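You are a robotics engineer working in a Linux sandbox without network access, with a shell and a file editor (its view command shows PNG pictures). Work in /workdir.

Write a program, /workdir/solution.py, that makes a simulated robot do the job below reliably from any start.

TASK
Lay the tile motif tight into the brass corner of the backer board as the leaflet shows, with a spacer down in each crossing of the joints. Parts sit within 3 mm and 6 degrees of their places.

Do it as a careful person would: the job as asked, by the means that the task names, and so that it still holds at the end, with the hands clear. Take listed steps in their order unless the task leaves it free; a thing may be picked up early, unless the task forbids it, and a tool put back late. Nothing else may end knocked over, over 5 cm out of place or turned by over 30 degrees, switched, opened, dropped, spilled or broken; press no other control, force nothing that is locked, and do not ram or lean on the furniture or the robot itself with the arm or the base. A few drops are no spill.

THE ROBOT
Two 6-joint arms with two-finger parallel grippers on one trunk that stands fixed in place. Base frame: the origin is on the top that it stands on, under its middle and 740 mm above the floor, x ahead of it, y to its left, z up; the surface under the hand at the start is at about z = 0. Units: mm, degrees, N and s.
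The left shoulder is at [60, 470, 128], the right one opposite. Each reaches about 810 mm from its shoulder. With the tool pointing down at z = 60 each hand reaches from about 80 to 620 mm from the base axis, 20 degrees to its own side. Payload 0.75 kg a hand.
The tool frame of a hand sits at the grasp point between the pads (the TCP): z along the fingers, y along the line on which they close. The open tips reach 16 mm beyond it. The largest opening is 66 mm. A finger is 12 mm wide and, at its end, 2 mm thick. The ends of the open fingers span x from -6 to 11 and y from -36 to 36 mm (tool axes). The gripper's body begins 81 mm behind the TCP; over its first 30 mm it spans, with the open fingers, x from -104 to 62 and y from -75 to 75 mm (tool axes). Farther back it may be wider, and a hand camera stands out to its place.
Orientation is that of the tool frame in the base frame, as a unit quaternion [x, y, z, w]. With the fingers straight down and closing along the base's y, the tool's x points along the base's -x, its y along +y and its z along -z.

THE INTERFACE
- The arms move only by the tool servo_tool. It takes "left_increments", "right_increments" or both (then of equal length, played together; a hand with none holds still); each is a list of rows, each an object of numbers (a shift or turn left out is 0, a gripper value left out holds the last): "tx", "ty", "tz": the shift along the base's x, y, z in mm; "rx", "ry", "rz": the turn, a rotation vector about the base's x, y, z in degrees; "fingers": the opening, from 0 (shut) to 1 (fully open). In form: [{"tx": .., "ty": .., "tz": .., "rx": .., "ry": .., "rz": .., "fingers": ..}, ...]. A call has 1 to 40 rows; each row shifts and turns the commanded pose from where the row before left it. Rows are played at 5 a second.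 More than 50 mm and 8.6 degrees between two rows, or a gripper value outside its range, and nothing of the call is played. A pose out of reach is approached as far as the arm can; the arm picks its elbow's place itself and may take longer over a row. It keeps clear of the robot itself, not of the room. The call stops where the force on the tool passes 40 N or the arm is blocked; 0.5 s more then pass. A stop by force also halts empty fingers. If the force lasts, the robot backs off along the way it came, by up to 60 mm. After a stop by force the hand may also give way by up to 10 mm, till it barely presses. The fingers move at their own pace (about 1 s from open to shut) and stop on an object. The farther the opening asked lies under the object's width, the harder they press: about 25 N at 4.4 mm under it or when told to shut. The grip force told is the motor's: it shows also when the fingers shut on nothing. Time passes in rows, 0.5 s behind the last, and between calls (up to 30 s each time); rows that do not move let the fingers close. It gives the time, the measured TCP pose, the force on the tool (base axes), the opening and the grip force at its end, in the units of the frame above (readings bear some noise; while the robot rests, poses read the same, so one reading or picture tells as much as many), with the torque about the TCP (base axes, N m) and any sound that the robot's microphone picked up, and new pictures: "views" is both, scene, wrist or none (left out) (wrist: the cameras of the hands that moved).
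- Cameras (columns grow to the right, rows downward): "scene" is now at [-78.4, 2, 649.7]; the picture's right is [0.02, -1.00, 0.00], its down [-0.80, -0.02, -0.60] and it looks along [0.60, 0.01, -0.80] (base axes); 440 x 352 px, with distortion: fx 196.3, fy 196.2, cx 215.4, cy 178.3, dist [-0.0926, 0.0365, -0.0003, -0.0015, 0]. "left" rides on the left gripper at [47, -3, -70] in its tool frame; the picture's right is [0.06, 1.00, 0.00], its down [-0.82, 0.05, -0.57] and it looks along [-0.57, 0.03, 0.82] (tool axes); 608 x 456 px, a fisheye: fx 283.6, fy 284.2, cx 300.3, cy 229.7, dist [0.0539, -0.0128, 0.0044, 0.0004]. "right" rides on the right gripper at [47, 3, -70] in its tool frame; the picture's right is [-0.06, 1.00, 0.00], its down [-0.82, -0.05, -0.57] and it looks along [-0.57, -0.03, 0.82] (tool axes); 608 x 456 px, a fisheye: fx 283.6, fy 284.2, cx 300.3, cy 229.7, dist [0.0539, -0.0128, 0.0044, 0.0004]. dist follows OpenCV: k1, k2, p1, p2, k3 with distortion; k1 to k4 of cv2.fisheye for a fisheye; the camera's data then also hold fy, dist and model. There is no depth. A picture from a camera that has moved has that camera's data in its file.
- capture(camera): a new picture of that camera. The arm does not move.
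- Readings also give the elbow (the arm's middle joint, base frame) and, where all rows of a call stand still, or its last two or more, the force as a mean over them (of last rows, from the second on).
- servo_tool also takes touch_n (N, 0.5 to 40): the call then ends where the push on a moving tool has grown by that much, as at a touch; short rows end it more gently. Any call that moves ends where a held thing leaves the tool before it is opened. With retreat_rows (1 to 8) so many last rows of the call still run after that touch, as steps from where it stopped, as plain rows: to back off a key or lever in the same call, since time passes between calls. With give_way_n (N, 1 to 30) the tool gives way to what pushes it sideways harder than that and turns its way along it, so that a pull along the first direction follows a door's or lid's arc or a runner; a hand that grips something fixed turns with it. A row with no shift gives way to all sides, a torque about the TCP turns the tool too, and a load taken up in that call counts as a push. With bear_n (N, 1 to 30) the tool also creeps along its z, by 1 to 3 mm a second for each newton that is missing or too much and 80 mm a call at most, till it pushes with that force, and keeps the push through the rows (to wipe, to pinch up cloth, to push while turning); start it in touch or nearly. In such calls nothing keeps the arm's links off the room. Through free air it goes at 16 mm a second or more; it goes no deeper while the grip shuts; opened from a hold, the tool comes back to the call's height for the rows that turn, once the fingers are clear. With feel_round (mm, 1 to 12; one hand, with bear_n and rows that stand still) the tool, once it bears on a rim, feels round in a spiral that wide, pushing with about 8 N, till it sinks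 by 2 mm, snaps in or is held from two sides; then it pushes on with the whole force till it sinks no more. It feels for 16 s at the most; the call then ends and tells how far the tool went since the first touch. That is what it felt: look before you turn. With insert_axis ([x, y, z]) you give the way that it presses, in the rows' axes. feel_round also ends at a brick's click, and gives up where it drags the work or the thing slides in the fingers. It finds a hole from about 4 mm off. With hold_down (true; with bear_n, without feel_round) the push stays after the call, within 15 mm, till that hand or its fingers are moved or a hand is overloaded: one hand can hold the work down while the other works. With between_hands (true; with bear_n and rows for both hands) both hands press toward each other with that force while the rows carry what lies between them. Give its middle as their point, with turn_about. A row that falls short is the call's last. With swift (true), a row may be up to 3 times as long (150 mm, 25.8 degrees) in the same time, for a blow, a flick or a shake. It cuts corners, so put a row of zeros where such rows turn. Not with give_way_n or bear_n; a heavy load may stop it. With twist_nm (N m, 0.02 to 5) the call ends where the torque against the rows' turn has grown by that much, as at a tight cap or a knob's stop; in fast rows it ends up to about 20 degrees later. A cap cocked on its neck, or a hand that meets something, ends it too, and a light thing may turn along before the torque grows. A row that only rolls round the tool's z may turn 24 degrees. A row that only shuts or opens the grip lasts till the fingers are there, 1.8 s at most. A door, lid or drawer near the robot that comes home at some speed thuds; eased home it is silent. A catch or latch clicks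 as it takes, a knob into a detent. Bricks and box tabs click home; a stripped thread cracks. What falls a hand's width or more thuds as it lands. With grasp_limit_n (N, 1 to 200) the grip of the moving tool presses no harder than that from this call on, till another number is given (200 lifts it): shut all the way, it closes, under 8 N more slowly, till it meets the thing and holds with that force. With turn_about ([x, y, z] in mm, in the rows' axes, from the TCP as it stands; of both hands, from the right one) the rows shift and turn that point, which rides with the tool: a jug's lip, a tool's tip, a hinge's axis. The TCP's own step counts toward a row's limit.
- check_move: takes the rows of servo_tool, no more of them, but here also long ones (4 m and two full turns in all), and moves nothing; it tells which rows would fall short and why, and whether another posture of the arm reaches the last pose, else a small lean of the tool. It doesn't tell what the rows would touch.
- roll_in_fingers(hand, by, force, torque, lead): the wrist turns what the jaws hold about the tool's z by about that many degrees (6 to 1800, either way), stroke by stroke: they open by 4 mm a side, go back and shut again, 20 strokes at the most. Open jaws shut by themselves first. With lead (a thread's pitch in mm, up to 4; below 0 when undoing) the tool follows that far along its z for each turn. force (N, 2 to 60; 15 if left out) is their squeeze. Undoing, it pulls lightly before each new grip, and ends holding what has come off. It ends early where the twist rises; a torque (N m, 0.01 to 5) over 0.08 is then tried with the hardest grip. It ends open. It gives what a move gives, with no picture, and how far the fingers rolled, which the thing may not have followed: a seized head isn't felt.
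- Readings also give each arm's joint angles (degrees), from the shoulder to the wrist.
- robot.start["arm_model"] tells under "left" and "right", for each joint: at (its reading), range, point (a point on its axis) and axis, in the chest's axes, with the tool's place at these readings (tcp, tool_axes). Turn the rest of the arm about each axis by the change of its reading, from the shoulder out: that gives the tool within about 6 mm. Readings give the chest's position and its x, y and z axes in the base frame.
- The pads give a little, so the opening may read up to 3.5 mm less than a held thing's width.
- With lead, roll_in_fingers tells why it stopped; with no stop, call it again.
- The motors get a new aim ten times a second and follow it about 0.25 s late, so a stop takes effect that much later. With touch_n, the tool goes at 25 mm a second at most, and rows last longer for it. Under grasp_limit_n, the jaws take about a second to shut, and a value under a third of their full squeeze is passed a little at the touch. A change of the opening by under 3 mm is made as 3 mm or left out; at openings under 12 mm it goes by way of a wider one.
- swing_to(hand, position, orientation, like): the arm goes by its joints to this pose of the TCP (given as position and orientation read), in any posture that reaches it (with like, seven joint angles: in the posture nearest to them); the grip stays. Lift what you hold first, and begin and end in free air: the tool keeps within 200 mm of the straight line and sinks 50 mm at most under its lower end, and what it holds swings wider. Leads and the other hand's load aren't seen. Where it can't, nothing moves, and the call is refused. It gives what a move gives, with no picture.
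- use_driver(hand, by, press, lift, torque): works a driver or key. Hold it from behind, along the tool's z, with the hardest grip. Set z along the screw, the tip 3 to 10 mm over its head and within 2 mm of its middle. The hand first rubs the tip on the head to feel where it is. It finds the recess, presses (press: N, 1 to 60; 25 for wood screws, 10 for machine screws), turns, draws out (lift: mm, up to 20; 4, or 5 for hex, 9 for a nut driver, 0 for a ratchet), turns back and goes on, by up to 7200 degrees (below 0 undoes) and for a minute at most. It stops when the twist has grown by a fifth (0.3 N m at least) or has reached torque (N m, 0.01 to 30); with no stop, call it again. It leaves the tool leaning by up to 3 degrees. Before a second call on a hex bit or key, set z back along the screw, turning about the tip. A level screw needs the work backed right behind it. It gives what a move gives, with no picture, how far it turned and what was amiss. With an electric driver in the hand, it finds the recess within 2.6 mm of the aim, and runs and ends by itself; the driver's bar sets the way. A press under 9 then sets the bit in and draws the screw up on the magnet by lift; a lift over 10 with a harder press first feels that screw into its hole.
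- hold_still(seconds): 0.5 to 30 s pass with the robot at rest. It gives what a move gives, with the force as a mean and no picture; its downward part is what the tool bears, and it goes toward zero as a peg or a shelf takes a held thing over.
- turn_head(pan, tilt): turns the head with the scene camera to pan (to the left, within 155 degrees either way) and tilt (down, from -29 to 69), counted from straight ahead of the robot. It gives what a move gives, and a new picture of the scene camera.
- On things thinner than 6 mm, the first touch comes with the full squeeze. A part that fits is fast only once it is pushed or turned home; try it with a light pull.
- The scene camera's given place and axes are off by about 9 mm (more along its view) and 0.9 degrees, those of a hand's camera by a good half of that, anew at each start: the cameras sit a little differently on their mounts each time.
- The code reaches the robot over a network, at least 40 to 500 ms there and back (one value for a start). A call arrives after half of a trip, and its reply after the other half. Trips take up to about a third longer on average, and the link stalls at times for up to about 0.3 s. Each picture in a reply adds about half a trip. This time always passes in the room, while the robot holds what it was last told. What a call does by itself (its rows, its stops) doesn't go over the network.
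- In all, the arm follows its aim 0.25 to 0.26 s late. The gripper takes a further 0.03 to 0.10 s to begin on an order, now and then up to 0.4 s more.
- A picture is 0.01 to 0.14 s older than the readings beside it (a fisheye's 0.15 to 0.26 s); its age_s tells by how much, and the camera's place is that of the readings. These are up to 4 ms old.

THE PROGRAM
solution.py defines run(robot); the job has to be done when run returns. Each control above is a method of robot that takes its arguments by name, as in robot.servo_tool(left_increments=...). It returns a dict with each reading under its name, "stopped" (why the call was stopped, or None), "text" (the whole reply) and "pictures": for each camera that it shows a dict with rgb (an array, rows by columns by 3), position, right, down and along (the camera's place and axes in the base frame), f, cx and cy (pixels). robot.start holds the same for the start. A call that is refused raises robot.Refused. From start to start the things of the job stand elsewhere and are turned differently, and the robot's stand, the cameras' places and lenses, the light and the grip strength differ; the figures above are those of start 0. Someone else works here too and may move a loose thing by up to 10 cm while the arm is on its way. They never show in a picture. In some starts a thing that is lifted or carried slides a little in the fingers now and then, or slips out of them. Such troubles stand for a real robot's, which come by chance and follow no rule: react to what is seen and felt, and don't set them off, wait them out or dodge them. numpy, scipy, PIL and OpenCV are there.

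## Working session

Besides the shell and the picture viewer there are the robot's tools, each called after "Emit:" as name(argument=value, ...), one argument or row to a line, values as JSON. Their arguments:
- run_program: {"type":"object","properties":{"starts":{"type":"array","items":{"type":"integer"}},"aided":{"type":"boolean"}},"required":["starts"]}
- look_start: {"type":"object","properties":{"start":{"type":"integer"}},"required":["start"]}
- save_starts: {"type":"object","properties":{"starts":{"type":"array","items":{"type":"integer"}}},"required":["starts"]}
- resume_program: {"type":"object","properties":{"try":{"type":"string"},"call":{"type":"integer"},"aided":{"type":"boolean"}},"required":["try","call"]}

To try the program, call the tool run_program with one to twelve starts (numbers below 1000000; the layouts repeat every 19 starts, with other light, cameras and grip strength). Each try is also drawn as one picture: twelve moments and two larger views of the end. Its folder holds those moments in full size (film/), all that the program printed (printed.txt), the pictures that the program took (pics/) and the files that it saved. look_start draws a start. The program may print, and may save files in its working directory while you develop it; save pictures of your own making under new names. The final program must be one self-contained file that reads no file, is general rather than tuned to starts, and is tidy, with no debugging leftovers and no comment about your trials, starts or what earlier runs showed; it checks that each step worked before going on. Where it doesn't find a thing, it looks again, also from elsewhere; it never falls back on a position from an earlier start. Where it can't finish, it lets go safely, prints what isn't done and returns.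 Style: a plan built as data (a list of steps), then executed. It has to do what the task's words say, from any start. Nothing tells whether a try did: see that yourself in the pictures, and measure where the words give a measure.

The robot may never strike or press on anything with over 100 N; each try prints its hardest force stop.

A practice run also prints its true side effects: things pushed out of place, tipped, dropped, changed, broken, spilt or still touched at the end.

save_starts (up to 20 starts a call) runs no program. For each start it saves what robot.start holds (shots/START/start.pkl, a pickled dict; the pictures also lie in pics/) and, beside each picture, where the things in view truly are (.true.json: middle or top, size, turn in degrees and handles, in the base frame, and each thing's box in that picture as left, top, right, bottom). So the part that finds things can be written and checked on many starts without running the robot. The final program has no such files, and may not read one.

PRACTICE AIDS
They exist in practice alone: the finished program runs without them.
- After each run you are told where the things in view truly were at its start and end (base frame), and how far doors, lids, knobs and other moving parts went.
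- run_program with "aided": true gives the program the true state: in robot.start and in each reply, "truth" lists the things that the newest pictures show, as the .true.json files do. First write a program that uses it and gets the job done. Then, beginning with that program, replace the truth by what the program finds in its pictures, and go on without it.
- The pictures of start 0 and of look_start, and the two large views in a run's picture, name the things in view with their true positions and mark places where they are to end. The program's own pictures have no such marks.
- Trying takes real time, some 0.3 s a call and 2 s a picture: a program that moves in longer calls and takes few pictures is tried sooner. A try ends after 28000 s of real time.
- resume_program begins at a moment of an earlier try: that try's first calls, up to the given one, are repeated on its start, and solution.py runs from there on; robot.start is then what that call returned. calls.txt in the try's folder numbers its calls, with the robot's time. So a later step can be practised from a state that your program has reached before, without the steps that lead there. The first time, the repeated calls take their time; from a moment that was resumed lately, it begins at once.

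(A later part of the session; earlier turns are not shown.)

```bash
cd /workdir && cat src/c_*.py
```

```text
# ---------------------------------------------------------------------------------- the things

PARTS = {"corner": 4, "teal": 2, "blue": 2, "yellow": 1, "spacer": 4}
TIP = np.array([3.6, 0.0, 16.3])
TILE, TILE_HEIGHT, PITCH = 50.0, 10.0, 53.0
BACKER_TOP, RAIL_TOP, RAIL = 26.0, 36.0, 78.5
DISC, KNOB, KNOB_TOP, BLADE, BLADE_DEPTH = 13.0, 6.0, 17.0, 8.0, 7.0


def finger_section(height):
    """The x span of a finger, and its y span outward from the jaw, at a height above its tip."""
    return ((TIP[0] - 5 - 0.358 * height, TIP[0] + 5 + 0.205 * height),
            (0.098 * height - 0.07, 1.43 + 0.42 * height))


def finger_corner(opening, side, height, i, j):
    xs, ys = finger_section(height)
    return (xs[i], side * (opening / 2 + ys[j]), TIP[2] - height)


def finger_points(opening, sides=(-1, 1)):
    """Points on the fingers, in the tool frame."""
    points = []
    for height in (0, 3, 6, 9, 12, 16, 20, 25, 30, 36, 44, 52, 62, 74, 86):
        (x0, x1), ys = finger_section(height)
        points += [(x, side * (opening / 2 + y), TIP[2] - height)
                   for x in np.linspace(x0, x1, 4) for y in ys for side in sides]
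    return np.array(points)


# The slide rail, the motor's housing, the camera and the wrist, in the tool frame.
HAND_POINTS = np.vstack([grid(np.linspace(-35, 30, 3), np.linspace(-75, 75, 7), (-81, -111)),
                         grid((-104, -75, -45), (-35, 0, 35), (-95, -135)),
                         grid((45, 66), (-24, 0, 24), (-67, -100)),
                         grid((-45, 45), (-45, 45), (-150, -200))])
WHOLE_HAND = np.vstack([HAND_POINTS, finger_points(66)[::7]])


class Fingers(Body):
    """Both fingers of a hand, in the tool frame."""

    def __init__(self, frame, opening):
        super().__init__(frame)
        self.opening = opening

    def lines(self, eye):
        lines = []
        for side in (-1, 1):
            for a, b, within, name in (((0, 0, 0), (55, 0, 0), (1, 0, 0), "far"),
                                       ((0, 0, 0), (0, 1, 0), (0, 0, -1), "end"),
                                       ((0, 1, 1), (32, 1, 1), (0, -side, 0), "near")):
                lines.append((finger_corner(self.opening, side, *a),
                              finger_corner(self.opening, side, *b), within, "dark", f"{name}{side}"))
        return lines

    def mask(self, view):
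        heights = (0, 10, 20, 30, 40, 50, 60, 72, 85)
        for side in (-1, 1):
            for span in zip(heights, heights[1:]):
                points = [finger_corner(self.opening, side, height, i, j)
                          for height in span for i in (0, 1) for j in (0, 1)]
                if span[0] >= 40:
                    points += [(x, y + side * 40, z) for x, y, z in points]
                view.hide(apply(self.pose, points))


class Board(Body):
    """A board, with its frame on the table under its middle."""

    def __init__(self, frame, half_x, half_y, height, colour):
        super().__init__(frame)
        self.corners, self.height, self.colour = rectangle(half_x, half_y), height, colour
        self.boxes = [((-half_x, -half_y, 0), (half_x, half_y, height))]
        self.vertices = grid(*zip(*self.boxes[0]))

    def lines(self, eye):
        return outline(eye, self.corners, self.height, self.height, self.colour)

    def within(self, points):
        """How far points lie inside its outline, seen from above."""
        return -box_distance(apply(inv(self.pose), points)[..., :2], *self.corners[::2])


class Rails(Body):
    """The brass corner, at -x, +y of the backer board on which it rides."""

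    OUTER = RAIL + 12
    boxes = [((-OUTER, RAIL, BACKER_TOP), (100, OUTER, RAIL_TOP)),
             ((-OUTER, -100, BACKER_TOP), (-RAIL, OUTER, RAIL_TOP))]

    def lines(self, eye):
        inner, outer = RAIL + 0.15, self.OUTER - 0.15
        corners = [(-outer, -99.7), (-inner, -99.7), (-inner, inner), (99.7, inner), (99.7, outer),
                   (-outer, outer)]
        return outline(eye, corners, RAIL_TOP + 0.1, BACKER_TOP, "yellow", grazing=0.4)

    def mask(self, view, margin):
        for low, high in self.boxes:
            along = np.subtract(high, low) * (np.subtract(high, low) > 50) / 8
            for i in range(8):
                view.hide(apply(self.pose, grid(*zip(low + i * along, high - (7 - i) * along))), margin)


class Tile(Body):
    """A tile, with its frame at the middle of its face. A corner tile is white at -x, +y."""

    fringe = 1.5
    boxes = [((-25, -25, -TILE_HEIGHT), (25, 25, 0))]
    vertices = grid((-25, 25), (-25, 25), (-TILE_HEIGHT, 0))
    hull = grid(np.linspace(-25, 25, 5), np.linspace(-25, 25, 5), (-TILE_HEIGHT, 0))
    core = grid(np.linspace(-22, 22, 5), np.linspace(-22, 22, 5), [-TILE_HEIGHT / 2])

    def __init__(self, frame, kind):
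        super().__init__(frame)
        self.kind, self.slot = kind, None

    @property
    def steep(self):
        return tilt_of(self.pose) > 36

    def lines(self, eye):
        slope = unit(eye)[2]
        return self.glaze_lines(eye) * int(slope > 0.08) + self.clay_lines(eye) * int(slope < (0.7 if self.steep else 0.2))

    def glaze_lines(self, eye):
        colours = ["blue", "blue", "white", "white"] if self.kind == "corner" else self.kind
        lines = outline(eye, rectangle(25, 25), 0, -self.fringe / 2, colours)
        if self.kind == "corner":
            lines.append(((-22, -22, 0), (22, 22, 0), unit([1, -1, 0]), "blue", "split"))
        return lines

    def clay_lines(self, eye):
        """The outline of its bare sides and back."""
        bounds = np.array([(-25, -25, -TILE_HEIGHT), (25, 25, -self.fringe)])
        shown, lines = np.array([eye < bounds[0], (eye > bounds[1]) * (1, 1, 0)], bool), []
        for face, beside in itertools.product(np.ndindex(2, 3), repeat=2):
            if face[1] != beside[1] and shown[face] and not shown[beside]:
                ends = bounds.copy()
                ends[:, [face[1], beside[1]]] = bounds[face], bounds[beside]
                lines.append((*ends, np.eye(3)[beside[1]] * (1 - 2 * beside[0]), "clay", f"{face} {beside}"))
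        return lines

    def play(self, view, points, found, normal):
        """The glaze runs a little way down the sides, and it may glint along the face's rim."""
        scale = view.scale_at(self.position)
        side, face = view.project(apply(self.pose, [points, points * (1, 1, 0)]))
        across = np.array([-3, 2, 3 + 1.3 * scale])[:, None, None] * normal
        inner, rim, beyond = view.sample(view.rgb, found + across).min(-1)
        glints = rim > 1.3 * np.maximum(inner, beyond) + 10
        play = np.abs(((side - face) * normal).sum(1)) + 1.2 * scale * glints
        return np.where(points[:, 2] > -self.fringe / 1.5, play, 0.3 * scale)

    def face_fit(self, view):
        """How much of its face, as far as that shows, has its colour."""
        points = grid(*[np.linspace(-21, 21, 7)] * 2, [0])
        if self.kind == "corner":
            points = points[points[:, 0] > points[:, 1]]
        pixels = view.project(apply(self.pose, points))
        colour = view.colour("blue" if self.kind == "corner" else self.kind)
        return view.sample(colour, pixels)[view.shows(pixels)].sum() / (view.shows(pixels).sum() + 1e-6)

    def mask(self, view, margin=2):
        view.hide(apply(self.pose, self.hull), margin)

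    def left_at(self, frame):
        """Its like, as it comes to rest when it is let go of at a pose."""
        if tilt_of(frame) < 75:
            frame = flat(*frame[:2, 3], apply(frame, self.vertices)[:, 2].min() + TILE_HEIGHT, yaw_of(frame))
        return Tile(frame, self.kind)

    def rate(self, view, blockers=()):
        """How well it explains a view to which it has just been fitted, from 0 to 1."""
        return self.share


def ring(radius, z, count=24):
    angles = np.arange(count) * 2 * np.pi / count
    return np.c_[radius * np.cos(angles), radius * np.sin(angles), np.full(count, z)]


class Spacer(Body):
    """A spacer, with its frame under the middle of its disc and its knob along z."""

    kind, slot = "spacer", None
    blade = np.vstack([grid((-BLADE, BLADE), (-1.2, 1.2), (0, 1.6 - BLADE_DEPTH)),
                       grid((-BLADE, BLADE), (-0.2, 0.2), [-BLADE_DEPTH])])
    parts = {"disc": np.vstack([ring(DISC, 0, 32), ring(DISC, 2, 32)]),
             "knob": np.vstack([ring(KNOB, 2), ring(KNOB, KNOB_TOP - 1), ring(KNOB - 1, KNOB_TOP)]),
             "blade x": blade, "blade y": blade[:, [1, 0, 2]]}
    vertices = hull = np.vstack(list(parts.values()))

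    def samples(self, view):
        frame, found = self.pose, []
        pixels = {name: view.project(apply(frame, part)).astype(np.float32)
                  for name, part in self.parts.items()}
        order = {name: cv2.convexHull(uv, returnPoints=False).ravel() for name, uv in pixels.items()}
        rims = {name: pixels[name][order[name]] for name in pixels}
        normals = {name: unit(np.roll(rim, -1, 0) - rim)[:, ::-1] * (1, -1)
                   for name, rim in rims.items()}
        for name, rim in rims.items():
            sides = np.linalg.norm(np.roll(rim, -1, 0) - rim, axis=1) + 1e-6
            ends = np.cumsum(sides)
            count = int(np.clip(ends[-1] / (1.5 if "blade" in name else 2.5), 8, 90))
            at = (np.arange(count) + 0.5) * ends[-1] / count
            side = np.searchsorted(ends, at)
            along = (1 - (ends[side] - at) / sides[side])[:, None]
            corners = self.parts[name][order[name]]
            points = corners[side] + along * (np.roll(corners, -1, 0) - corners)[side]
            uv = view.project(apply(frame, points))
            keep = np.ones(count, bool)
            for other in set(rims) - {name}:
                for probe in (uv, uv + 2.5 * normals[name][side]):
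                    keep &= ((probe[:, None] - rims[other]) * normals[other]).sum(2).max(1) > 0.5
            quarter = (np.arctan2(*normals[name][side].T) // (np.pi / 2)).astype(int)
            found.append((points[keep], uv[keep], normals[name][side][keep],
                          np.full(count, "orange")[keep],
                          np.array([f"{name} {k}" for k in quarter])[keep]))
        return [np.concatenate(values) for values in zip(*found)]

    def distance(self, points):
        local = apply(inv(self.pose), points)
        flat_points = np.stack([np.hypot(local[..., 0], local[..., 1]), local[..., 2]], -1)
        drums = [(DISC, 0, 2), (BLADE, -BLADE_DEPTH, 0), (KNOB, 2, KNOB_TOP)]
        return np.min([box_distance(flat_points, (-r, a), (r, b)) for r, a, b in drums], axis=0)

    def hides(self, eye, points):
        middle = apply(self.pose, (0, 0, 4))
        rays = unit(points - eye)
        reach = rays @ (middle - eye)
        near = np.linalg.norm(eye + rays * reach[:, None] - middle, axis=1) < DISC + 3
        return near & (reach < np.linalg.norm(points - eye, axis=1) + DISC)

    def mask(self, view, margin=2):
        for part in self.parts.values():
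            view.hide(apply(self.pose, part), margin)

    def left_at(self, frame):
        """Its like, as it comes to rest when it is let go of at a pose."""
        tilt = 0 if tilt_of(frame) < 15 else 54.5 if tilt_of(frame) < 68 else 116
        rot = rot_z(np.arctan2(frame[1, 2], frame[0, 2]) / RAD) @ rot_y(tilt)
        return Spacer(resting(self.vertices, rot, *frame[:2, 3], apply(frame, self.vertices)[:, 2].min()))

    def rate(self, view, blockers=()):
        """How well its silhouette and its edges suit the orange round it, from 0 to 1."""
        middle = view.project(apply(self.pose, (0, 0, 4)))
        half = int(24 * view.scale_at(self.position))
        corner = middle.round() - half
        pixels = corner + grid(np.arange(2 * half), np.arange(2 * half))[:, ::-1]
        drawn = np.zeros((2 * half, 2 * half), np.uint8)
        for part in self.parts.values():
            points = apply(self.pose, part)
            for other in blockers:
                if other is not self and other.distance(self.position) < 40:
                    points = points[~other.hides(view.eye, points + UP)]
            if len(points) > 2:
                uv = cv2.convexHull((view.project(points) - corner).astype(np.float32))
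                cv2.fillConvexPoly(drawn, (uv * 16).astype(np.int32), 255, shift=4)
        rows = pixels.reshape(2 * half, 2 * half, 2)
        shown = view.shows(rows) & (view.sample(view.glare, rows) < 0.5)
        orange = view.sample(view.colour("orange"), rows)
        both = np.minimum(drawn / 255, orange)[shown].sum()
        return 0.75 * both / (np.maximum(drawn / 255, orange)[shown].sum() + 1) + 0.25 * self.share


# A spacer stands on its cross or its knob, or lies on its rim and one blade, two blades or its knob.
SPACER_RESTS = ([rot_z(a) @ rot_y(tilt) for tilt in (0, 180) for a in range(0, 90, 18)]
                + [rot_z(a) @ rot_y(tilt) @ rot_z(spin) for a in range(0, 360, 15)
                   for tilt, spin in ((44.4, 45), (54.5, 0), (116, 0), (116, 30), (116, 60))])


def resting(vertices, rot, x, y, height):
    """The pose in which a thing that is turned by rot touches a level top."""
    return pose((x, y, height - (vertices @ rot[2]).min()), rot)
```

```bash
cd /workdir && cat src/d_*.py
```

```text
# ---------------------------------------------------------------------------------- the arms

JOINTS = [0, 1, 3, 4, 5, 6]
UPPER_ARM_BEND = 11.31
STRAIGHTEST_ELBOW, STRAIGHTEST_WRIST = 36.0, 12.0
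OVERREACH = np.array([5, 5, 16, 5, 6, 5])


class Trouble(Exception):
    """A step did not work out."""


class Linkage:
    """The geometry of one arm, in closed form."""

    def __init__(self, start, side):
        model = start["arm_model"][side]
        points = np.array(model["point"], float)
        self.sign = 1 if side == "right" else -1
        self.shoulder = points[1] + start["chest position"]
        self.lengths = np.linalg.norm(np.diff([*points[[1, 3, 5]], model["tcp"]], axis=0), axis=1)
        self.limits = np.array(model["range"], float)[JOINTS] + (7, -7)
        self.limits[[2, 4], 0] = STRAIGHTEST_ELBOW, STRAIGHTEST_WRIST

    def chain(self, q):
        """The tool's pose, and each joint's axis and a point on it."""
        s, (upper, fore, hand) = self.sign, self.lengths
        waist = rot_z(s * q[0])
        elbow = self.shoulder + waist @ rot_y(q[1] + UPPER_ARM_BEND)[:, 2] * upper
        forearm = waist @ rot_y(q[1] + q[2])
        wrist = elbow + forearm[:, 2] * fore
        rolled = forearm @ rot_z(s * q[3])
        tool = rolled @ rot_y(q[4]) @ rot_z(s * q[5])
        axes = [s * UP, waist[:, 1], waist[:, 1], s * forearm[:, 2], rolled[:, 1], s * tool[:, 2]]
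        return (pose(wrist + tool[:, 2] * hand, tool), np.array(axes),
                np.array([self.shoulder, self.shoulder, elbow, wrist, wrist, wrist]))

    def tool(self, q):
        return self.chain(q)[0]

    def jacobian(self, q):
        tool, axes, points = self.chain(q)
        return np.c_[np.cross(axes, tool[:3, 3] - points) * RAD, axes].T

    def loads(self, q):
        """The weight that each joint bears, about 1 at the most."""
        tool, axes, points = self.chain(q)
        shoulder, _, elbow, wrist = points[:4]
        middles = np.array([shoulder + elbow, elbow + wrist, 1.3 * wrist + 0.7 * tool[:3, 3]]) / 2
        borne = np.array([[0, 0, 0], [1, 0.9, 1], [0, 0.9, 1], [0, 0, 1], [0, 0, 1], [0, 0, 0]])
        lever = borne @ middles - borne.sum(1)[:, None] * points
        return (np.cross(lever, -UP) * axes).sum(1) / (1, 1000, 500, 70, 70, 1)

    def solve(self, frame):
        """The elbow-up joint angles for a pose, with the arm straight if it is too far."""
        s, (upper, fore, hand) = self.sign, self.lengths
        w = frame[:3, 3] - frame[:3, 2] * hand - self.shoulder
        span = np.clip(np.linalg.norm(w), 50, upper + fore - 0.01)
        bearing = np.arctan2(w[1], w[0]) / RAD
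        lift = np.arccos((upper ** 2 + span ** 2 - fore ** 2) / (2 * upper * span))
        q1 = (np.arctan2(np.hypot(w[0], w[1]), w[2]) - lift) / RAD - UPPER_ARM_BEND
        inner = np.arccos((upper ** 2 + fore ** 2 - span ** 2) / (2 * upper * fore)) / RAD
        q2 = 180 - inner + UPPER_ARM_BEND
        m = (rot_z(bearing) @ rot_y(q1 + q2)).T @ frame[:3, :3]
        return np.array([s * bearing, q1, q2, s * np.arctan2(m[1, 2], m[0, 2]) / RAD,
                         np.arccos(np.clip(m[2, 2], -1, 1)) / RAD,
                         s * np.arctan2(m[2, 1], -m[2, 0]) / RAD])

    def room(self, q):
        """How far each joint is from the end of its useful range."""
        return np.minimum(q - self.limits[:, 0], self.limits[:, 1] - q)

    def base_room(self, q):
        """How much nearer the hand may come to the foot of its own arm."""
        far = np.linalg.norm(apply(self.tool(q), WHOLE_HAND) - self.shoulder * (1, 1, 0.04), axis=1)
        return min(far[:len(HAND_POINTS)].min() - 111, far[len(HAND_POINTS):].min() - 129)


class Servo:
    """Learns how far the joints come to rest from their aim, by friction and by their load."""

    def __init__(self, linkage):
        self.linkage = linkage
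        # Shift and turn from the motors' aim to the command; friction; its growth; sag.
        self.terms = np.r_[0, 0, -8.3, 0.9 * linkage.sign, 0.75, 0,
                           0.12, 0.45, 0.27, 0.12, 0.2, 0.17, 0.9, 0.2, -1.5, -0.5, -0.3, -0.1]
        self.doubt = np.diag(np.r_[1, 1, 1.5, [0.15] * 3, 0.05, 0.15, 0.08, 0.05, 0.06, 0.06,
                                   0.2, 0.1, 0.2, 0.2, 0.3, 0.2] ** 2)

    def rows(self, q, ways):
        load = self.linkage.loads(q)
        return np.c_[np.diag(ways), np.diag(ways * np.abs(load))[:, 1:3], np.diag(load)[:, 1:5]]

    def lag(self, q, ways):
        return self.rows(q, ways) @ self.terms[6:]

    def command(self, aim):
        return shifted(self.linkage.tool(aim), self.terms[:3]) @ pose(rot=rot_of(self.terms[3:6]))

    def aim(self, command):
        return self.linkage.solve(shifted(command, -self.terms[:3]) @ pose(rot=rot_of(-self.terms[3:6])))

    def learn(self, command, q, ways):
        """Takes in where the joints that have just slid, in these ways, came to rest."""
        slid, aim = ways != 0, self.aim(command)
        back = np.linalg.inv(self.linkage.jacobian(aim))
        rows = np.c_[back[:, :3], back[:, 3:] @ command[:3, :3], self.rows(q, ways)][slid]
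        miss = (aim - q - self.lag(q, ways))[slid]
        spread = rows @ self.doubt @ rows.T + np.diag(0.2 ** 2 + miss ** 2 / 4)
        gain = self.doubt @ rows.T @ np.linalg.inv(spread)
        self.terms = self.terms + gain @ miss
        self.doubt = self.doubt - gain @ rows @ self.doubt


class Arm:
    """One arm. Its poses are true ones: the readings, corrected by what its camera has shown."""

    LEVERS = np.array([9.0, 8.0, 6.0, 3.5, 3.5, 0.6])
    FULL_OPENING = 66.0

    def __init__(self, robot, side):
        self.robot, self.side = robot, side
        self.linkage = Linkage(robot.start, side)
        self.servo = Servo(self.linkage)
        self.offsets = np.zeros(12)
        self.rest_error = (np.eye(4), np.zeros(6))
        self.extra_lag = np.zeros((3, 6))
        self.ways = np.zeros(6, int)
        self.held = self.gain = None
        self.held_width = self.push_error = 0.0
        self.parked, self.setbacks = False, []
        self.take(robot.start)
        self.command = self.reading
        self.camera = inv(self.reading) @ View(self.picture).pose

    def take(self, reply):
        """Takes in a reply's readings."""
        def value(name):
            return np.array(reply[f"{self.side}_{name}"], float)

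        self.reading = pose(value("position"), Rotation.from_quat(value("orientation")).as_matrix())
        q, noise = value("joint angles")[JOINTS], np.repeat((0.1, 0.12), 3)
        rows = self.linkage.jacobian(q) / noise[:, None]
        miss = step_between(self.linkage.tool(q), self.reading) / noise
        self.q = q + np.linalg.solve(rows.T @ rows + np.eye(6) / 0.035 ** 2, rows.T @ miss)
        self.opening, self.grip_force = float(value("opening")), float(value("grip_force"))
        self.lift_force = value("wrist_force")[2]
        self.picture = (reply.get("pictures") or {}).get(self.side)
        self.pose = stepped(self.model(), self.error_near(self.model()))

    def bend(self, q):
        """How far the joints truly lie from their readings."""
        sag = np.zeros(6)
        sag[[1, 2, 4]] = self.offsets[9:]
        return self.offsets[:6] + sag * self.linkage.loads(q)

    def model(self, q=None):
        q = self.q if q is None else q
        return shifted(self.linkage.tool(q + self.bend(q)), self.offsets[6:9])

    def model_rows(self):
        """How the tool's pose changes with each offset."""
        rows = self.linkage.jacobian(self.q + self.bend(self.q))
        return np.c_[rows, np.eye(6)[:, :3], (rows * self.linkage.loads(self.q))[:, [1, 2, 4]]]

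    def error_near(self, frame):
        """What the last picture left unexplained, as far as it still holds at a pose."""
        where, error = self.rest_error
        return error * np.exp(-np.sum((step_between(where, frame) / np.repeat((90, 40), 3)) ** 2))

    def saw_itself_at(self, frame):
        self.rest_error = (frame, step_between(self.model(), frame))
        self.pose = frame

    def joints_for(self, frame):
        frame = shifted(stepped(frame, -self.error_near(frame)), -self.offsets[6:9])
        q = self.linkage.solve(frame)
        return q - self.bend(q - self.offsets[:6])

    def strain(self, frame):
        """What a pose costs: infinite out of range, more near its ends or where work went wrong."""
        q = self.joints_for(frame)
        room = np.r_[self.linkage.room(q), self.linkage.base_room(q) if q[2] > 125 else np.inf]
        if room.min() < 0:
            return np.inf
        again = sum(np.exp(-np.sum(((q - other) / (6, 12, 14, 20, 18, 40)) ** 2)) for other in self.setbacks)
        return np.sum(np.clip(1 - room / (10, 10, 25, 20, 15, 15, 20), 0, 1) ** 2) + (q[3] / 120) ** 2 + 1.5 * again

    def play(self, aims, opening=None, rest=2, look=False):
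        """Sends the motors through these aims."""
        commands = [self.command] + [self.servo.command(aim) for aim in aims]
        steps = []
        for step in map(step_between, commands, commands[1:]):
            parts = int(np.linalg.norm(step[3:]) / 20) + 1
            steps += [step / parts] * parts
        steps += [np.zeros(6)] * rest
        self.command, self.parked = commands[-1], False
        for first in range(0, len(steps), 40):
            self.send(steps[first:first + 40], opening, look and first + 40 >= len(steps))

    def send(self, steps, opening, look):
        rows = [dict(zip(("tx", "ty", "tz", "rx", "ry", "rz"), map(float, step))) for step in steps]
        if opening is not None:
            rows[0]["fingers"] = float(np.clip(opening / self.FULL_OPENING, 0, 1))
        call = {f"{self.side}_increments": rows}
        if np.any(np.linalg.norm(np.reshape(steps, (-1, 2, 3)), axis=2) > (49, 8.4)):
            call["swift"] = True
        if look:
            call["views"] = "wrist"
        reply = self.robot.servo_tool(**call)
        self.take(reply)
        if reply["stopped"] or "out of reach" in reply["text"]:
            self.command = self.reading
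            self.servo.doubt[:6, :6] += np.diag(np.repeat((6.0, 1.0), 3) ** 2)
            raise Trouble(f"the {self.side} arm stopped short: {reply['stopped'] or 'out of reach'}")

    def drive(self, path, **options):
        """Takes the joints along a path, with the aims leading by what friction and load need."""
        if np.any(self.linkage.room(path[-1]) < np.minimum(self.linkage.room(self.q) - 2, -OVERREACH)):
            raise Trouble(f"a pose is out of the {self.side} arm's range")
        start, aim, aims, at = self.q, self.servo.aim(self.command), [], self.q
        self.extra_lag *= np.exp(-np.sum((path[-1] - start) ** 2) / 30 ** 2)
        driven = np.zeros(6, bool)
        for q in path:
            moves = np.abs(q - at) * self.LEVERS > 0.15
            self.ways = np.where(moves, np.sign(q - at), self.ways).astype(int)
            driven |= moves
            at = np.where(moves, q, at)
            lead = q + self.servo.lag(q, self.ways) + self.extra_lag[self.ways, range(6)]
            if not driven[1]:
                aim[1] = (q + self.servo.lag(q, 0.4 * self.ways))[1]
            aims.append(np.where(driven, lead, aim))
        self.play(aims, **options)
        if self.lift_force < 7:
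            slid = (self.q - start) * self.ways > 1.0
            self.servo.learn(self.command, self.q, self.ways * slid)
            lag = self.servo.aim(self.command) - self.q - self.servo.lag(self.q, self.ways)
            change = 0.35 * driven * (lag - self.extra_lag[self.ways, range(6)])
            self.extra_lag[self.ways, range(6)] += change
            self.extra_lag[-self.ways, range(6)] += 0.4 * change

    def path(self, frames, step):
        """The joint angles that take the tool in straight lines through these poses."""
        path, last = [], self.q
        for frame in frames:
            goal = self.joints_for(frame)
            a, b = self.linkage.tool(last)[:3, 3], self.linkage.tool(goal)[:3, 3]
            count = int(max(np.linalg.norm(b - a) / step, np.abs(goal - last).max() * 2.5 / step)) + 1
            for share in np.arange(1, count + 1) / count:
                q = last + share * (goal - last)
                for _ in range(2):
                    rows, miss = self.linkage.jacobian(q)[:3, :3], a + share * (b - a) - self.linkage.tool(q)[:3, 3]
                    q[:3] += np.linalg.solve(rows.T @ rows + 0.2 * np.eye(3), rows.T @ miss)
                path.append(q)
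            path[-1] = last = goal
        return path

    def move(self, *frames, step=12.0, **options):
        self.drive(self.path(frames, step), **options)

    def nudge(self, frame, point=TIP, slack=1.5, step=5.0, **options):
        """A short move that brings one point of the tool exactly to its place at a pose.

        It spares the shoulder, whose friction is high, where that turns the tool by under slack.
        """
        lever = self.pose[:3, :3] @ point
        rows = self.linkage.jacobian(self.q + self.bend(self.q))
        rows[:3] += np.cross(rows[3:].T * RAD, lever).T
        miss = np.r_[apply(frame, point) - apply(self.pose, point), step_between(self.pose, frame)[3:]]
        if np.linalg.norm(miss[3:]) > 8:
            self.move(frame, step=step, **options)
            return
        weights = np.array([10, 10, 10, 1, 1, 3.0])
        change = np.linalg.solve(rows, miss)
        others = [0, 2, 3, 4, 5]
        spared = np.zeros(6)
        spared[others] = np.linalg.lstsq(rows[:, others] * weights[:, None], miss * weights, None)[0]
        if np.linalg.norm((rows @ spared - miss)[3:]) < slack:
            change = spared
        count = int(max(np.linalg.norm(miss[:3]) / step, np.abs(change).max() / 5)) + 1
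        self.drive([self.q + change * k / count for k in range(1, count + 1)], **options)

    def miss(self, frame, point=TIP):
        return apply(frame, point) - apply(self.pose, point)

    def settle(self, frame, level, upright, point=TIP, tries=7):
        """Nudges till a point of the tool is within these tolerances. Tells whether it is."""
        for left in range(tries, -1, -1):
            miss = self.miss(frame, point)
            if np.hypot(miss[0], miss[1]) < level and abs(miss[2]) < upright:
                return True
            if left:
                self.nudge(frame, point)
        return False

    def set_fingers(self, opening, look=False):
        self.play([], opening=opening, rest=2, look=look)

    def grips(self, width):
        return self.grip_force > 5 and -5 < self.opening - width < 2.5

    def points(self, opening=None):
        """Points on the fingers and on what they hold, in the tool frame."""
        points = finger_points(self.opening if opening is None else opening)
        return np.vstack([points, apply(self.held.local, self.held.hull)]) if self.held else points
```

```bash
cd /workdir && cat src/e_*.py
```

```text
# ---------------------------------------------------------------------------------- the scene

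class Clutter:
    """What stands round the work.

    The tall things behind the boards are taken to rise as a ramp from their front. What stands
    beside the table is not seen, so a wall is taken to stand to either side of the boards.
    """

    CELL, ORIGIN, SHAPE = 5.0, np.array([300.0, -600.0]), (68, 240)
    OVERHANG, WALL = 20.0, 280.0

    def __init__(self, view, boards):
        cells = grid(*map(np.arange, self.SHAPE)) * self.CELL + self.ORIGIN
        points = np.c_[cells, np.zeros(len(cells))].reshape(*self.SHAPE, 3)
        pixels = view.project(points)
        for board in boards:
            view.hide(apply(board.pose, board.vertices), 0)
        bare = view.sample(view.colour("table") + view.hidden, pixels) > 0.5
        bare[-1] = False
        tall = cv2.morphologyEx(binary_fill_holes(~bare).astype(np.uint8), cv2.MORPH_OPEN, np.ones((9, 15)))
        labels = cv2.connectedComponents(tall)[1]
        tall = np.maximum.accumulate(np.isin(labels, labels[np.abs(points[..., 1]) < 250]) & (tall > 0))
        outside = cv2.distanceTransform((~tall).astype(np.uint8), cv2.DIST_L2, 3)
        self.depths = (np.cumsum(tall, axis=0) - outside) * self.CELL
        self.boards, self.places = boards, np.array([board.position[:2] for board in boards])
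        across = np.vstack([apply(board.pose, board.vertices) for board in boards])[:, 1]
        self.sides = across.min(), across.max()

    def on_map(self, points):
        """Where points lie on the map, which follows corrections of the boards."""
        shifts = [board.position[:2] for board in self.boards] - self.places
        return np.asarray(points)[..., :2] - np.median(shifts, axis=0)

    def aside(self, points):
        """How far points lie to the left or the right of the boards."""
        across = self.on_map(points)[..., 1]
        return np.maximum(self.sides[0] - across, across - self.sides[1])

    def depth(self, points):
        """How far points lie within the footprint of the tall things."""
        cells = ((self.on_map(points) - self.ORIGIN) / self.CELL).round().astype(int)
        kept = np.clip(cells, 0, np.array(self.SHAPE) - 1)
        return self.depths[kept[..., 0], kept[..., 1]] + np.minimum(cells[..., 0], 0) * self.CELL

    def distance(self, points):
        depth = self.depth(points) + self.OVERHANG
        ramp = np.maximum(-depth, points[..., 2] - 86 - 0.9 * np.maximum(depth, 0))
        return np.minimum(ramp, self.WALL - self.aside(points))


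# How a held thing may have shifted along the tool's x and z, and tipped about its y.
SLIPS = [(0, 0, 0), (0, 0, 8), (0, 0, -8), (2.5, 0, 0), (-2.5, 0, 0), (0, 3, 0), (0, -2.5, 0), (0, 0, 17),
         (0, 0, -17), (6, 0, 0), (-6, 0, 0), (0, 3, 12), (0, 3, -12), (0, 0, 28), (0, 0, -28)]
# The parts that a patch of each colour can belong to.
CLUES = {"blue": ["blue", "corner"], "teal": ["teal"], "yellow": ["yellow"], "orange": ["spacer"],
         "clay": ["corner", "teal", "blue", "yellow"]}


class Scene:
    """What is where, and the arms' calibration. Each picture of a hand camera refines both."""

    # How much each arm's offsets and each board's place may change from picture to picture.
    DRIFT = variance(np.tile(np.repeat((0.01, 0.03, 0.005), (6, 3, 3)), 2), 0.8, 0.8, 0.25,
                     [0.15, 0.15, 0.05] * 2)
    TILE_DRIFT = variance(0.15, 0.15, 0, 0, 0, 0.2)

    def __init__(self, robot):
        self.arms = [Arm(robot, side) for side in ("left", "right")]
        self.backer = Board(np.eye(4), 110, 110, BACKER_TOP, "grey")
        self.rails = Rails(np.eye(4), self.backer)
        self.boards = [self.backer, Board(np.eye(4), 115, 140, 12, "wood"),
                       Board(np.eye(4), 115, 140, 24, "wood")]
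        self.fixtures = [*self.boards, self.rails]
        self.clutter = None
        self.things = []
        self.upset = False
        arm_doubt = [1.0, 0.4, 0.4, 2.5, 1.8, 3.5, 4.0, 2.0, 1.0, 0.4, 0.4, 0.4]
        self.doubt = variance(arm_doubt, arm_doubt, np.zeros(9))
        for arm in self.arms:
            self.find_fingers(arm)

    @staticmethod
    def find_fingers(arm):
        """Finds how the camera sits on the hand from where it shows the fingers."""
        view, fingers = View(arm.picture), Fingers(np.eye(4), arm.opening)
        view.pose = arm.camera
        points, _, normal, colours, _ = (v[::3] for v in edge_samples(view, fingers))
        for step, count in ((2.0, 7), (0.7, 2)):
            shifts = grid(*[np.arange(-count, count + 1) * step] * 3)
            at = view.project(points - shifts[:, None])
            score = contrast(view, at, normal, colours, 1 + 2 * step)[0].sum(1)
            view.pose = shifted(view.pose, shifts[score.argmax()])
        fit(view, [fingers], (5, 3, 2), prior=variance([4.0] * 3, [0.3] * 3))
        arm.camera, arm.gain = view.pose, view.gain

    # -- the boards, and the cameras' poses

    def find_boards(self, picture):
        """Finds the boards and the clutter in a picture of the scene camera."""
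        view = View(picture)
        for board, side in zip(self.boards, (0, 1, -1)):
            x, y = (320, 0) if side == 0 else self.backer.position[:2] + (0, 260 * side)
            turns = range(0, 90 if side == 0 else 180, 6)
            board.pose = search(view, [board], [flat(x, y, 0, a) for a in turns], 204, 12)[0]
            board.doubt = variance(10, 10, 0, 0, 0, 5)
            fit(view, [board], (5, 3, 2))
            if board.share < 0.3:
                raise Trouble("a board is not to be seen")
            self.forget(board, 4.0, 1.2)
        self.find_corner(view)
        self.clutter = Clutter(view, self.boards)
        self.doubt[24:, 24:] += np.tile(variance(15, 12, 1), (3, 3))

    def find_corner(self, view):
        """Turns and shifts the backer till the picture is grey just where no rail hides it."""
        first, found = self.backer.pose, []
        points = apply(first, grid(*[np.arange(-120, 121, 4)] * 2, [BACKER_TOP]))
        shifts = grid(*[np.arange(-42, 43, 3)] * 2, [0])
        grey = view.sample(view.colour("grey"), view.project(points + shifts[:, None]))
        for turn in ANY_WAY:
            self.backer.pose = first @ flat(0, 0, 0, turn)
            scores = grey @ np.where(self.rails.hides(view.eye, points), -3, np.sign(self.backer.within(points)))
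            found.append((scores.max(), shifted(self.backer.pose, shifts[scores.argmax()])))
        self.backer.pose = max(found, key=lambda pair: pair[0])[1]

    def forget(self, board, shift, turn):
        """Sets how unsure a board's place is."""
        first = 24 + 3 * self.boards.index(board)
        own = slice(first, first + 3)
        self.doubt[own], self.doubt[:, own] = 0, 0
        self.doubt[own, own] = variance(shift, shift, turn)

    def look(self, arm):
        """Takes in the arm's newest picture, or a fresh one. Gives its view."""
        if arm.picture is None:
            arm.play([], rest=1, look=True)
        view = View(arm.picture, arm.gain)
        arm.gain, arm.picture = view.gain, None
        arm.saw_itself_at(arm.model())
        view.pose = arm.pose @ arm.camera
        Fingers(arm.pose, arm.opening).mask(view)
        if arm.held:
            self.see_held(view, arm.held)
        self.register(view, arm)
        return view

    def register(self, view, arm):
        """Fits the camera to the boards, also where one has been moved, and learns from the fit."""
        self.doubt = self.doubt + self.DRIFT
        bodies = [*self.fixtures, *self.tiles.values()]
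        first = view.pose, self.doubt, [body.local for body in bodies]

        def attempt(give, moved=None):
            view.pose, self.doubt = first[0], first[1].copy()
            for body, local in zip(bodies, first[2]):
                body.local = local
            if moved:
                frames = [shifted(moved.pose @ flat(0, 0, 0, turn), (x, y, 0))
                          for x, y, turn in grid((-72, 0, 72), (-72, 0, 72), range(-28, 29, 4))]
                moved.pose = search(view, self.parts(moved), frames, 36, 6)[0]
                self.forget(moved, 8.0, 3.0)
            result = self.fit_camera(view, arm, bodies, give)
            return result, sum(body.seen for body in bodies) * (not moved or moved.share > 0.6)

        (rows, steps, prior, covariance), seen = attempt(1)
        lost = [board for board in self.boards if self.missing(board)]
        if lost:
            counts = {(1, None): seen + 15, (4, None): attempt(4)[1]}
            counts.update({(1, board): attempt(1, board)[1] - 15 for board in lost if self.missing(board)})
            rows, steps, prior, covariance = attempt(*max(counts, key=counts.get))[0]
        gain = self.doubt @ rows.T @ np.linalg.inv(prior)
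        self.doubt -= gain @ (prior - covariance) @ gain.T
        for each, change in zip(self.arms, (gain @ steps)[:24].reshape(2, 12)):
            each.offsets += change
        for tile in self.tiles.values():
            if tile.share < 0.6 and tile.expected > 24:
                self.follow(view, tile)
            tile.doubt = tile.doubt_after + self.TILE_DRIFT
        arm.saw_itself_at(view.pose @ inv(arm.camera))

    def follow(self, view, tile):
        """Takes a laid tile to have been knocked aside, if that suits a view much better."""
        knocked = Tile(tile.pose, tile.kind)
        knocked.ride_on(self.backer)
        knocked.doubt = variance(3, 3, 0, 0, 0, 3)
        fit(view, [knocked], (int(min(5 * view.scale_at(tile.position), 14)), 5, 3, 2), self.standing(tile))
        if knocked.share > max(tile.share + 0.25, 0.65):
            tile.local, tile.doubt_after, tile.seen = knocked.local, knocked.doubt_after, knocked.seen

    def parts(self, board):
        return [board, self.rails, *self.tiles.values()] if board is self.backer else [board]

    def missing(self, board):
        """Whether the last fit found too few of a board's edges."""
        seen, expected = np.sum([(part.seen, part.expected) for part in self.parts(board)], axis=0)
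        return seen < 0.65 * expected - 10 and (board is self.backer or expected > 70)

    def fit_camera(self, view, arm, bodies, give):
        """give tells how far the hand may be from where the calibration has it, 1 as a rule."""
        own = 12 * self.arms.index(arm)
        rows = np.zeros((24, 33))
        rows[:6, own:own + 12] = arm.model_rows()
        rows[[6, 7, 11, 12, 13, 17, 18, 19, 23], range(24, 33)] = 1
        prior = rows @ self.doubt @ rows.T + variance([0.6 * give] * 3, [0.22 * give] * 3, [1e-3] * 18)
        pivot = arm.pose[:3, 3]
        blockers = [t for t in self.things if t.parent is not arm and t not in bodies]
        between = prior[:6, :6] + prior[6:12, 6:12] - prior[:6, 6:12] - prior[6:12, :6]
        doubt = np.max(np.diag(between) / np.repeat((3.0, 0.7), 3) ** 2)
        guess = align(view, bodies, between, pivot) if np.diag(prior)[3:6].max() > 0.5 else ()
        windows = (14, 9, 5, 3, 2) if doubt > 1 else (6, 3, 2)
        steps, covariance = fit(view, bodies, windows, blockers, prior, pivot, guess)
        return rows, steps[:24], prior, covariance[:24, :24]

    # -- what stands where

    @property
    def tiles(self):
        """The tiles that have been laid, by their slots."""
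        return {t.slot: t for t in self.things if t.parent is self.backer and t.kind != "spacer"}

    @property
    def spacers(self):
        """The spacers that have been set, by their crossings."""
        return {t.slot: t for t in self.things if t.parent is self.backer and t.kind == "spacer"}

    def loose(self, kind=None):
        return [t for t in self.things if t.parent is None and kind in (None, t.kind)]

    def standing(self, *but):
        """All that is not in a hand, but for these."""
        return [body for body in self.fixtures + self.things
                if body not in but and not isinstance(body.parent, Arm)]

    def support(self, point):
        """The height of the laid tiles, the rails, the board or the table under a point."""
        if any(part.distance((*point[:2], RAIL_TOP - 1)) < 3 for part in self.parts(self.backer)):
            return RAIL_TOP
        return max([board.height for board in self.boards if board.within(point) > 0], default=0.0)

    def supports(self, point, reach):
        """The heights of the tops round a point."""
        return {self.support(point + shift) for shift in grid(*[(-reach, 0, reach)] * 2, [0])}

    def room(self, points, *but):
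        """How far points stay from the table and from all that stands on it, but for these."""
        middle = points.mean(0)
        reach = np.linalg.norm(points - middle, axis=1).max() + 90
        near = [b for b in self.standing(*but)
                if b in self.fixtures or np.linalg.norm(b.position - middle) < reach]
        return min(points[:, 2].min(), self.clutter.distance(points).min(),
                   *(body.distance(points).min() for body in near))

    def is_astray(self, thing):
        """Whether a loose thing lies on the backer, or is a tile that lies on something else."""
        return self.backer.within(thing.position) > 0 or (
            thing.kind != "spacer" and thing.position[2] > max(self.supports(thing.position, 22)) + TILE_HEIGHT + 3)

    def is_free(self, view, point):
        """Whether a point lies by the boards, in plain view, and nothing is known to be there."""
        return (self.clutter.aside(point) < 190
                and self.clutter.distance(np.linspace(point, view.eye, 20)).min() > -30
                and all(thing.distance(point) > 4 for thing in self.things))

    def lacking(self):
        """The kinds of which too few parts are known."""
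        kinds = [thing.kind for thing in self.things]
        return [kind for kind, count in PARTS.items() if kinds.count(kind) < count]

    # -- finding tiles and spacers

    def refit(self, view, thing, sigmas, reach, spin=0.0):
        """Fits a thing whose edges may lie up to reach away. spin is its play round its own axis."""
        blockers = self.standing()
        if isinstance(thing.parent, Arm):
            blockers = list(self.tiles.values()) if thing.kind == "spacer" else []
        own_axis = np.r_[0, 0, 0, thing.local[:3, 2]] * spin
        thing.doubt = variance(*sigmas) + np.outer(own_axis, own_axis)
        widest = int(np.clip(reach * view.scale_at(thing.position), 3, 14))
        fit(view, [thing], sorted({widest, min(widest, 6), 3, 2}, reverse=True), blockers)
        thing.match = thing.rate(view, blockers)

    def see_held(self, view, thing):
        """Follows how a thing sits between the fingers, where it may slide and tip, and masks it."""
        before, first, shown = thing.match, thing.local, view.hidden.copy()
        for spacer in self.spacers.values():
            spacer.mask(view, 4)
        self.refit(view, thing, (0.15, 0.1, 0.15, 0.2, 0.3, 0.2), 0.5, 0.5)
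        found = [(thing.match + 0.05, thing.match, thing.local)] if before else []
        landed = thing.kind == "spacer" and self.room(apply(thing.pose, thing.hull)) < 1.2
        if not before or (thing.match < 0.86 and not landed):
            tips = pose(TIP - (0, 0, 4))
            for x, z, turn in SLIPS:
                thing.local = tips @ pose((x, 0, z), rot_y(turn)) @ inv(tips) @ first
                self.refit(view, thing, (1.5, 0.4, 1.2, 1, 3, 1), 3)
                if thing.kind == "spacer":
                    self.find_spin(view, thing, 21 if before else 45)
                self.refit(view, thing, (1.5, 0.3, 1.2, 1, 3, 1), 1, 4)
                slide = np.linalg.norm((inv(tips) @ thing.local @ inv(first) @ tips)[:3, 3])
                found.append((thing.match - slide / 100 - abs(turn) / 800, thing.match, thing.local))
                if thing.match > 0.9:
                    break
        _, thing.match, thing.local = max(found, key=lambda entry: entry[0])
        view.hidden = shown
        thing.mask(view, 4)

    @staticmethod
    def find_spin(view, spacer, most):
        """Turns a spacer about its axis till its cross suits the view."""
        def rate(frame):
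            spacer.local = frame
            return spacer.rate(view)

        spacer.local = max([spacer.local @ flat(0, 0, 0, spin) for spin in range(-most, most + 1, 3)], key=rate)

    def brinks(self, point):
        """The ways, as yaws, in which the boards fall off near a point."""
        for board in self.boards:
            if abs(board.within(point)) < 35:
                local = apply(inv(board.pose), point)[:2]
                axis = np.argmax(np.abs(local) - board.corners[2])
                yield yaw_of(board.pose) + 90 * axis + 180 * (local[axis] < 0)

    def tile_rests(self, kind, point):
        """The ways in which a tile can lie at a place: flat, or leaning off a board or a tile."""
        tops = self.supports(point, 22)
        rests = [(np.eye(3), top) for top in tops]
        rests += [(rot_z(way) @ rot_y(tilt), 0) for way in self.brinks(point) for tilt in (15, 27)]
        if {BACKER_TOP, RAIL_TOP} <= tops:
            rests += [(self.backer.pose[:3, :3] @ rot_z(a) @ rot_y(14), BACKER_TOP) for a in (0, -45, -90)]
        return [resting(Tile.vertices, lean @ rot_z(turn), *point[:2], top)
                for turn in range(0, 360 if kind == "corner" else 90, 10) for lean, top in rests]

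    def odd_rests(self, view, kind, point):
        """How a dropped tile can also lie on the line of sight to a point: on a loose thing, or steeply."""
        def placed(rot, top):
            return pose(view.on_plane(view.project(point), top - (Tile.vertices @ rot[2]).min())[0], rot)

        tops, spins = self.supports(point, 22), ANY_WAY[:4 if kind == "corner" else 1]
        low = [(np.eye(3), top + TILE_HEIGHT) for top in tops]
        low += [(rot_z(way) @ rot_y(16), top) for top in tops for way in range(0, 360, 45)]
        steep = [(rot_z(way) @ rot_y(tilt), top) for top in tops for way in range(0, 360, 10) for tilt in (90, 180)]
        steep += [(rot_z(way + askew) @ rot_y(tilt), 0) for way in self.brinks(point) for askew in (-12, 0, 12)
                  for tilt in (45, 60, 75, -105, -120, -135, -150, -165)]
        return ([placed(rot @ rot_z(spin + turn), top) for rot, top in low for spin in spins for turn in range(0, 90, 10)],
                [placed(rot @ rot_z(spin), top) for rot, top in steep for spin in spins])

    def spacer_rests(self, point):
        """The ways in which a spacer can lie at a place, or hang in a hole or a crossing."""
        tops = self.supports(point, 12)
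        return ([resting(Spacer.vertices, rot, *point[:2], top) for top in tops for rot in SPACER_RESTS]
                + [flat(*point[:2], top, yaw_of(self.backer.pose)) for top in tops if top > 20])

    def tile_at(self, view, kinds, point, known=None):
        """The tile that best explains a patch of colour, if any does. A known one has a head start."""
        def credit(tile):
            handicap = 0.05 * self.sunk(tile) + 0.1 * (tile in odd) - 0.1 * (tile is known)
            return 2 * tile.seen - tile.expected * (1 + handicap)

        def fitted(kind, frames, sigmas):
            for frame in search(view, [Tile(frames[0], kind)], frames, 21, 3, self.standing())[:4]:
                tile = Tile(frame, kind)
                self.refit(view, tile, sigmas, 4)
                yield tile

        usual, odd = [known] if known else [], []
        for kind in kinds:
            usual += fitted(kind, self.tile_rests(kind, point), (3, 3, 1.5, 6, 6, 5))
        tile = max(usual, key=credit)
        if self.upset and (tile.share < 0.85 or self.sunk(tile) > 2):
            for kind in set(kinds) & set(self.lacking()):
                for frames in self.odd_rests(view, kind, point):
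                    odd += fitted(kind, frames, (4, 4, 2.5, 7, 7, 6))
        tile = max(usual + odd, key=credit)
        enough = 0.65 if not known else 0.4 if tile is known and tile.steep else 0.55
        return tile if self.level_tile(view, tile) > enough else None

    def sunk(self, tile):
        """How much deeper a fitted tile lies in other things than a fit may fairly be off."""
        return max(2.5 - self.room(apply(tile.pose, tile.core), tile), 0)

    def level_tile(self, view, tile):
        """Takes a fitted tile to rest squarely if it nearly does. Tells how well the view bears it out."""
        fitted, seen = tile.pose, tile.seen
        upward = max([*fitted[:3, :3].T, *-fitted[:3, :3].T], key=lambda axis: axis[2])
        rot = rot_of(np.cross(upward, UP) / RAD) @ fitted[:3, :3]
        top = self.support(tile.position) - (Tile.vertices @ rot[2]).min()
        top += TILE_HEIGHT * (self.upset and not tile.steep and fitted[2, 3] > top + 6)
        if upward[2] > np.cos(9 * RAD) and abs(fitted[2, 3] - top) < (8 if tile.steep else 5):
            tile.pose = pose(view.on_plane(view.project(tile.position), top)[0], rot)
            self.refit(view, tile, (2, 2, 0.5, 0.3, 0.3, 3), 2)
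            if tile.seen < 0.9 * seen and len(self.supports(tile.position, 12)) > 1:
                tile.pose = fitted
                self.refit(view, tile, (2, 2, 1, 2, 2, 2), 1)
        return tile.share if sum(count > 2 for count in tile.sides.values()) > 2 else 0

    def spacer_at(self, view, point):
        """The spacer that best explains a patch of orange, if any does."""
        found, frames = [], self.spacer_rests(point)
        for frame in search(view, [Spacer(frames[0])], frames, 10.5, 1.5, self.standing())[:14]:
            found.append(Spacer(frame))
            self.refit(view, found[-1], (2, 2, 0.5, 2, 2, 8), 2, 6)
        spacer = max(found, key=lambda s: s.match)
        return spacer if spacer.match > 0.62 else None

    def locate(self, view, thing):
        """Finds a loose thing again near where it was, or else forgets it. Tells which."""
        first = thing.pose
        self.things.remove(thing)
        if thing.kind == "spacer":
            found = self.spacer_at(view, thing.position)
        else:
            self.refit(view, thing, (3, 3, 1.5, 4, 4, 4), 4)
            sure = self.level_tile(view, thing) > 0.8 and not (self.upset and self.sunk(thing) > 2)
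            found = thing if sure else self.tile_at(view, (thing.kind,), first[:3, 3], thing)
        if found:
            turn = 0 if thing.kind == "corner" else 90 * round(yaw_of(inv(found.pose) @ first) / 90)
            thing.pose = found.pose @ flat(0, 0, 0, turn)
            for double in self.loose(thing.kind):
                if np.linalg.norm(double.position - thing.position) < 9:
                    self.things.remove(double)
            self.things.append(thing)
        return bool(found)

    def shows_well(self, view, thing, scale, part):
        """Whether a thing is near enough, and so much of its outline is in view."""
        return self.is_near(view, thing.position, scale) and (
            len(edge_samples(view, thing, self.standing())[0]) > part * len(thing.samples(view)[0]))

    @staticmethod
    def is_near(view, point, scale):
        return view.scale_at(point) > scale and unit(view.eye - point)[2] > 0.45

    def update(self, view):
        """Checks the things that a view shows well, and adds those that are not known."""
        for tile in self.tiles.values():
            if tile.share < 0.5 and tile.face_fit(view) < 0.6 and self.shows_well(view, tile, 0.95, 0.6):
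                tile.ride_on(None)
        for thing in self.loose():
            if thing in self.things and self.shows_well(view, thing, 0.95, 0.75):
                self.locate(view, thing)
        for colour, kinds in CLUES.items():
            if colour == "clay":
                kinds = [kind for kind in kinds if self.upset and kind in self.lacking()]
            if kinds:
                self.discover(view, colour, kinds)

    def discover(self, view, colour, kinds):
        """Adds the things of these kinds that show as unexplained patches of a colour."""
        shown, tiles = view.hidden.copy(), "spacer" not in kinds
        for thing in [*self.things, self.rails]:
            under = self.upset and set(kinds) & set(self.lacking()) and thing in self.tiles.values()
            if not under or thing.kind in CLUES[colour]:
                thing.mask(view, 3)
        patches = ((view.colour(colour, 3) > 0.55) & (view.hidden < 0.5)).astype(np.uint8)
        view.hidden = shown
        _, _, stats, middles = cv2.connectedComponentsWithStats(patches)
        for area, pixel in sorted(zip(stats[1:, 4], map(tuple, middles[1:])), reverse=True):
            point = view.on_plane(pixel, self.support(view.on_plane(pixel, 20)[0]) + 10)[0]
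            if (150 < area / view.scale_at(point) ** 2 < (3500 if tiles else 1000)
                    and self.is_near(view, point, 0.7) and self.is_free(view, point)):
                thing = self.tile_at(view, kinds, point) if tiles else self.spacer_at(view, point)
                if (thing and self.shows_well(view, thing, 0.65, 0.4 if tiles and thing.steep else 0.6)
                        and self.is_free(view, thing.position)):
                    self.things.append(thing)
```

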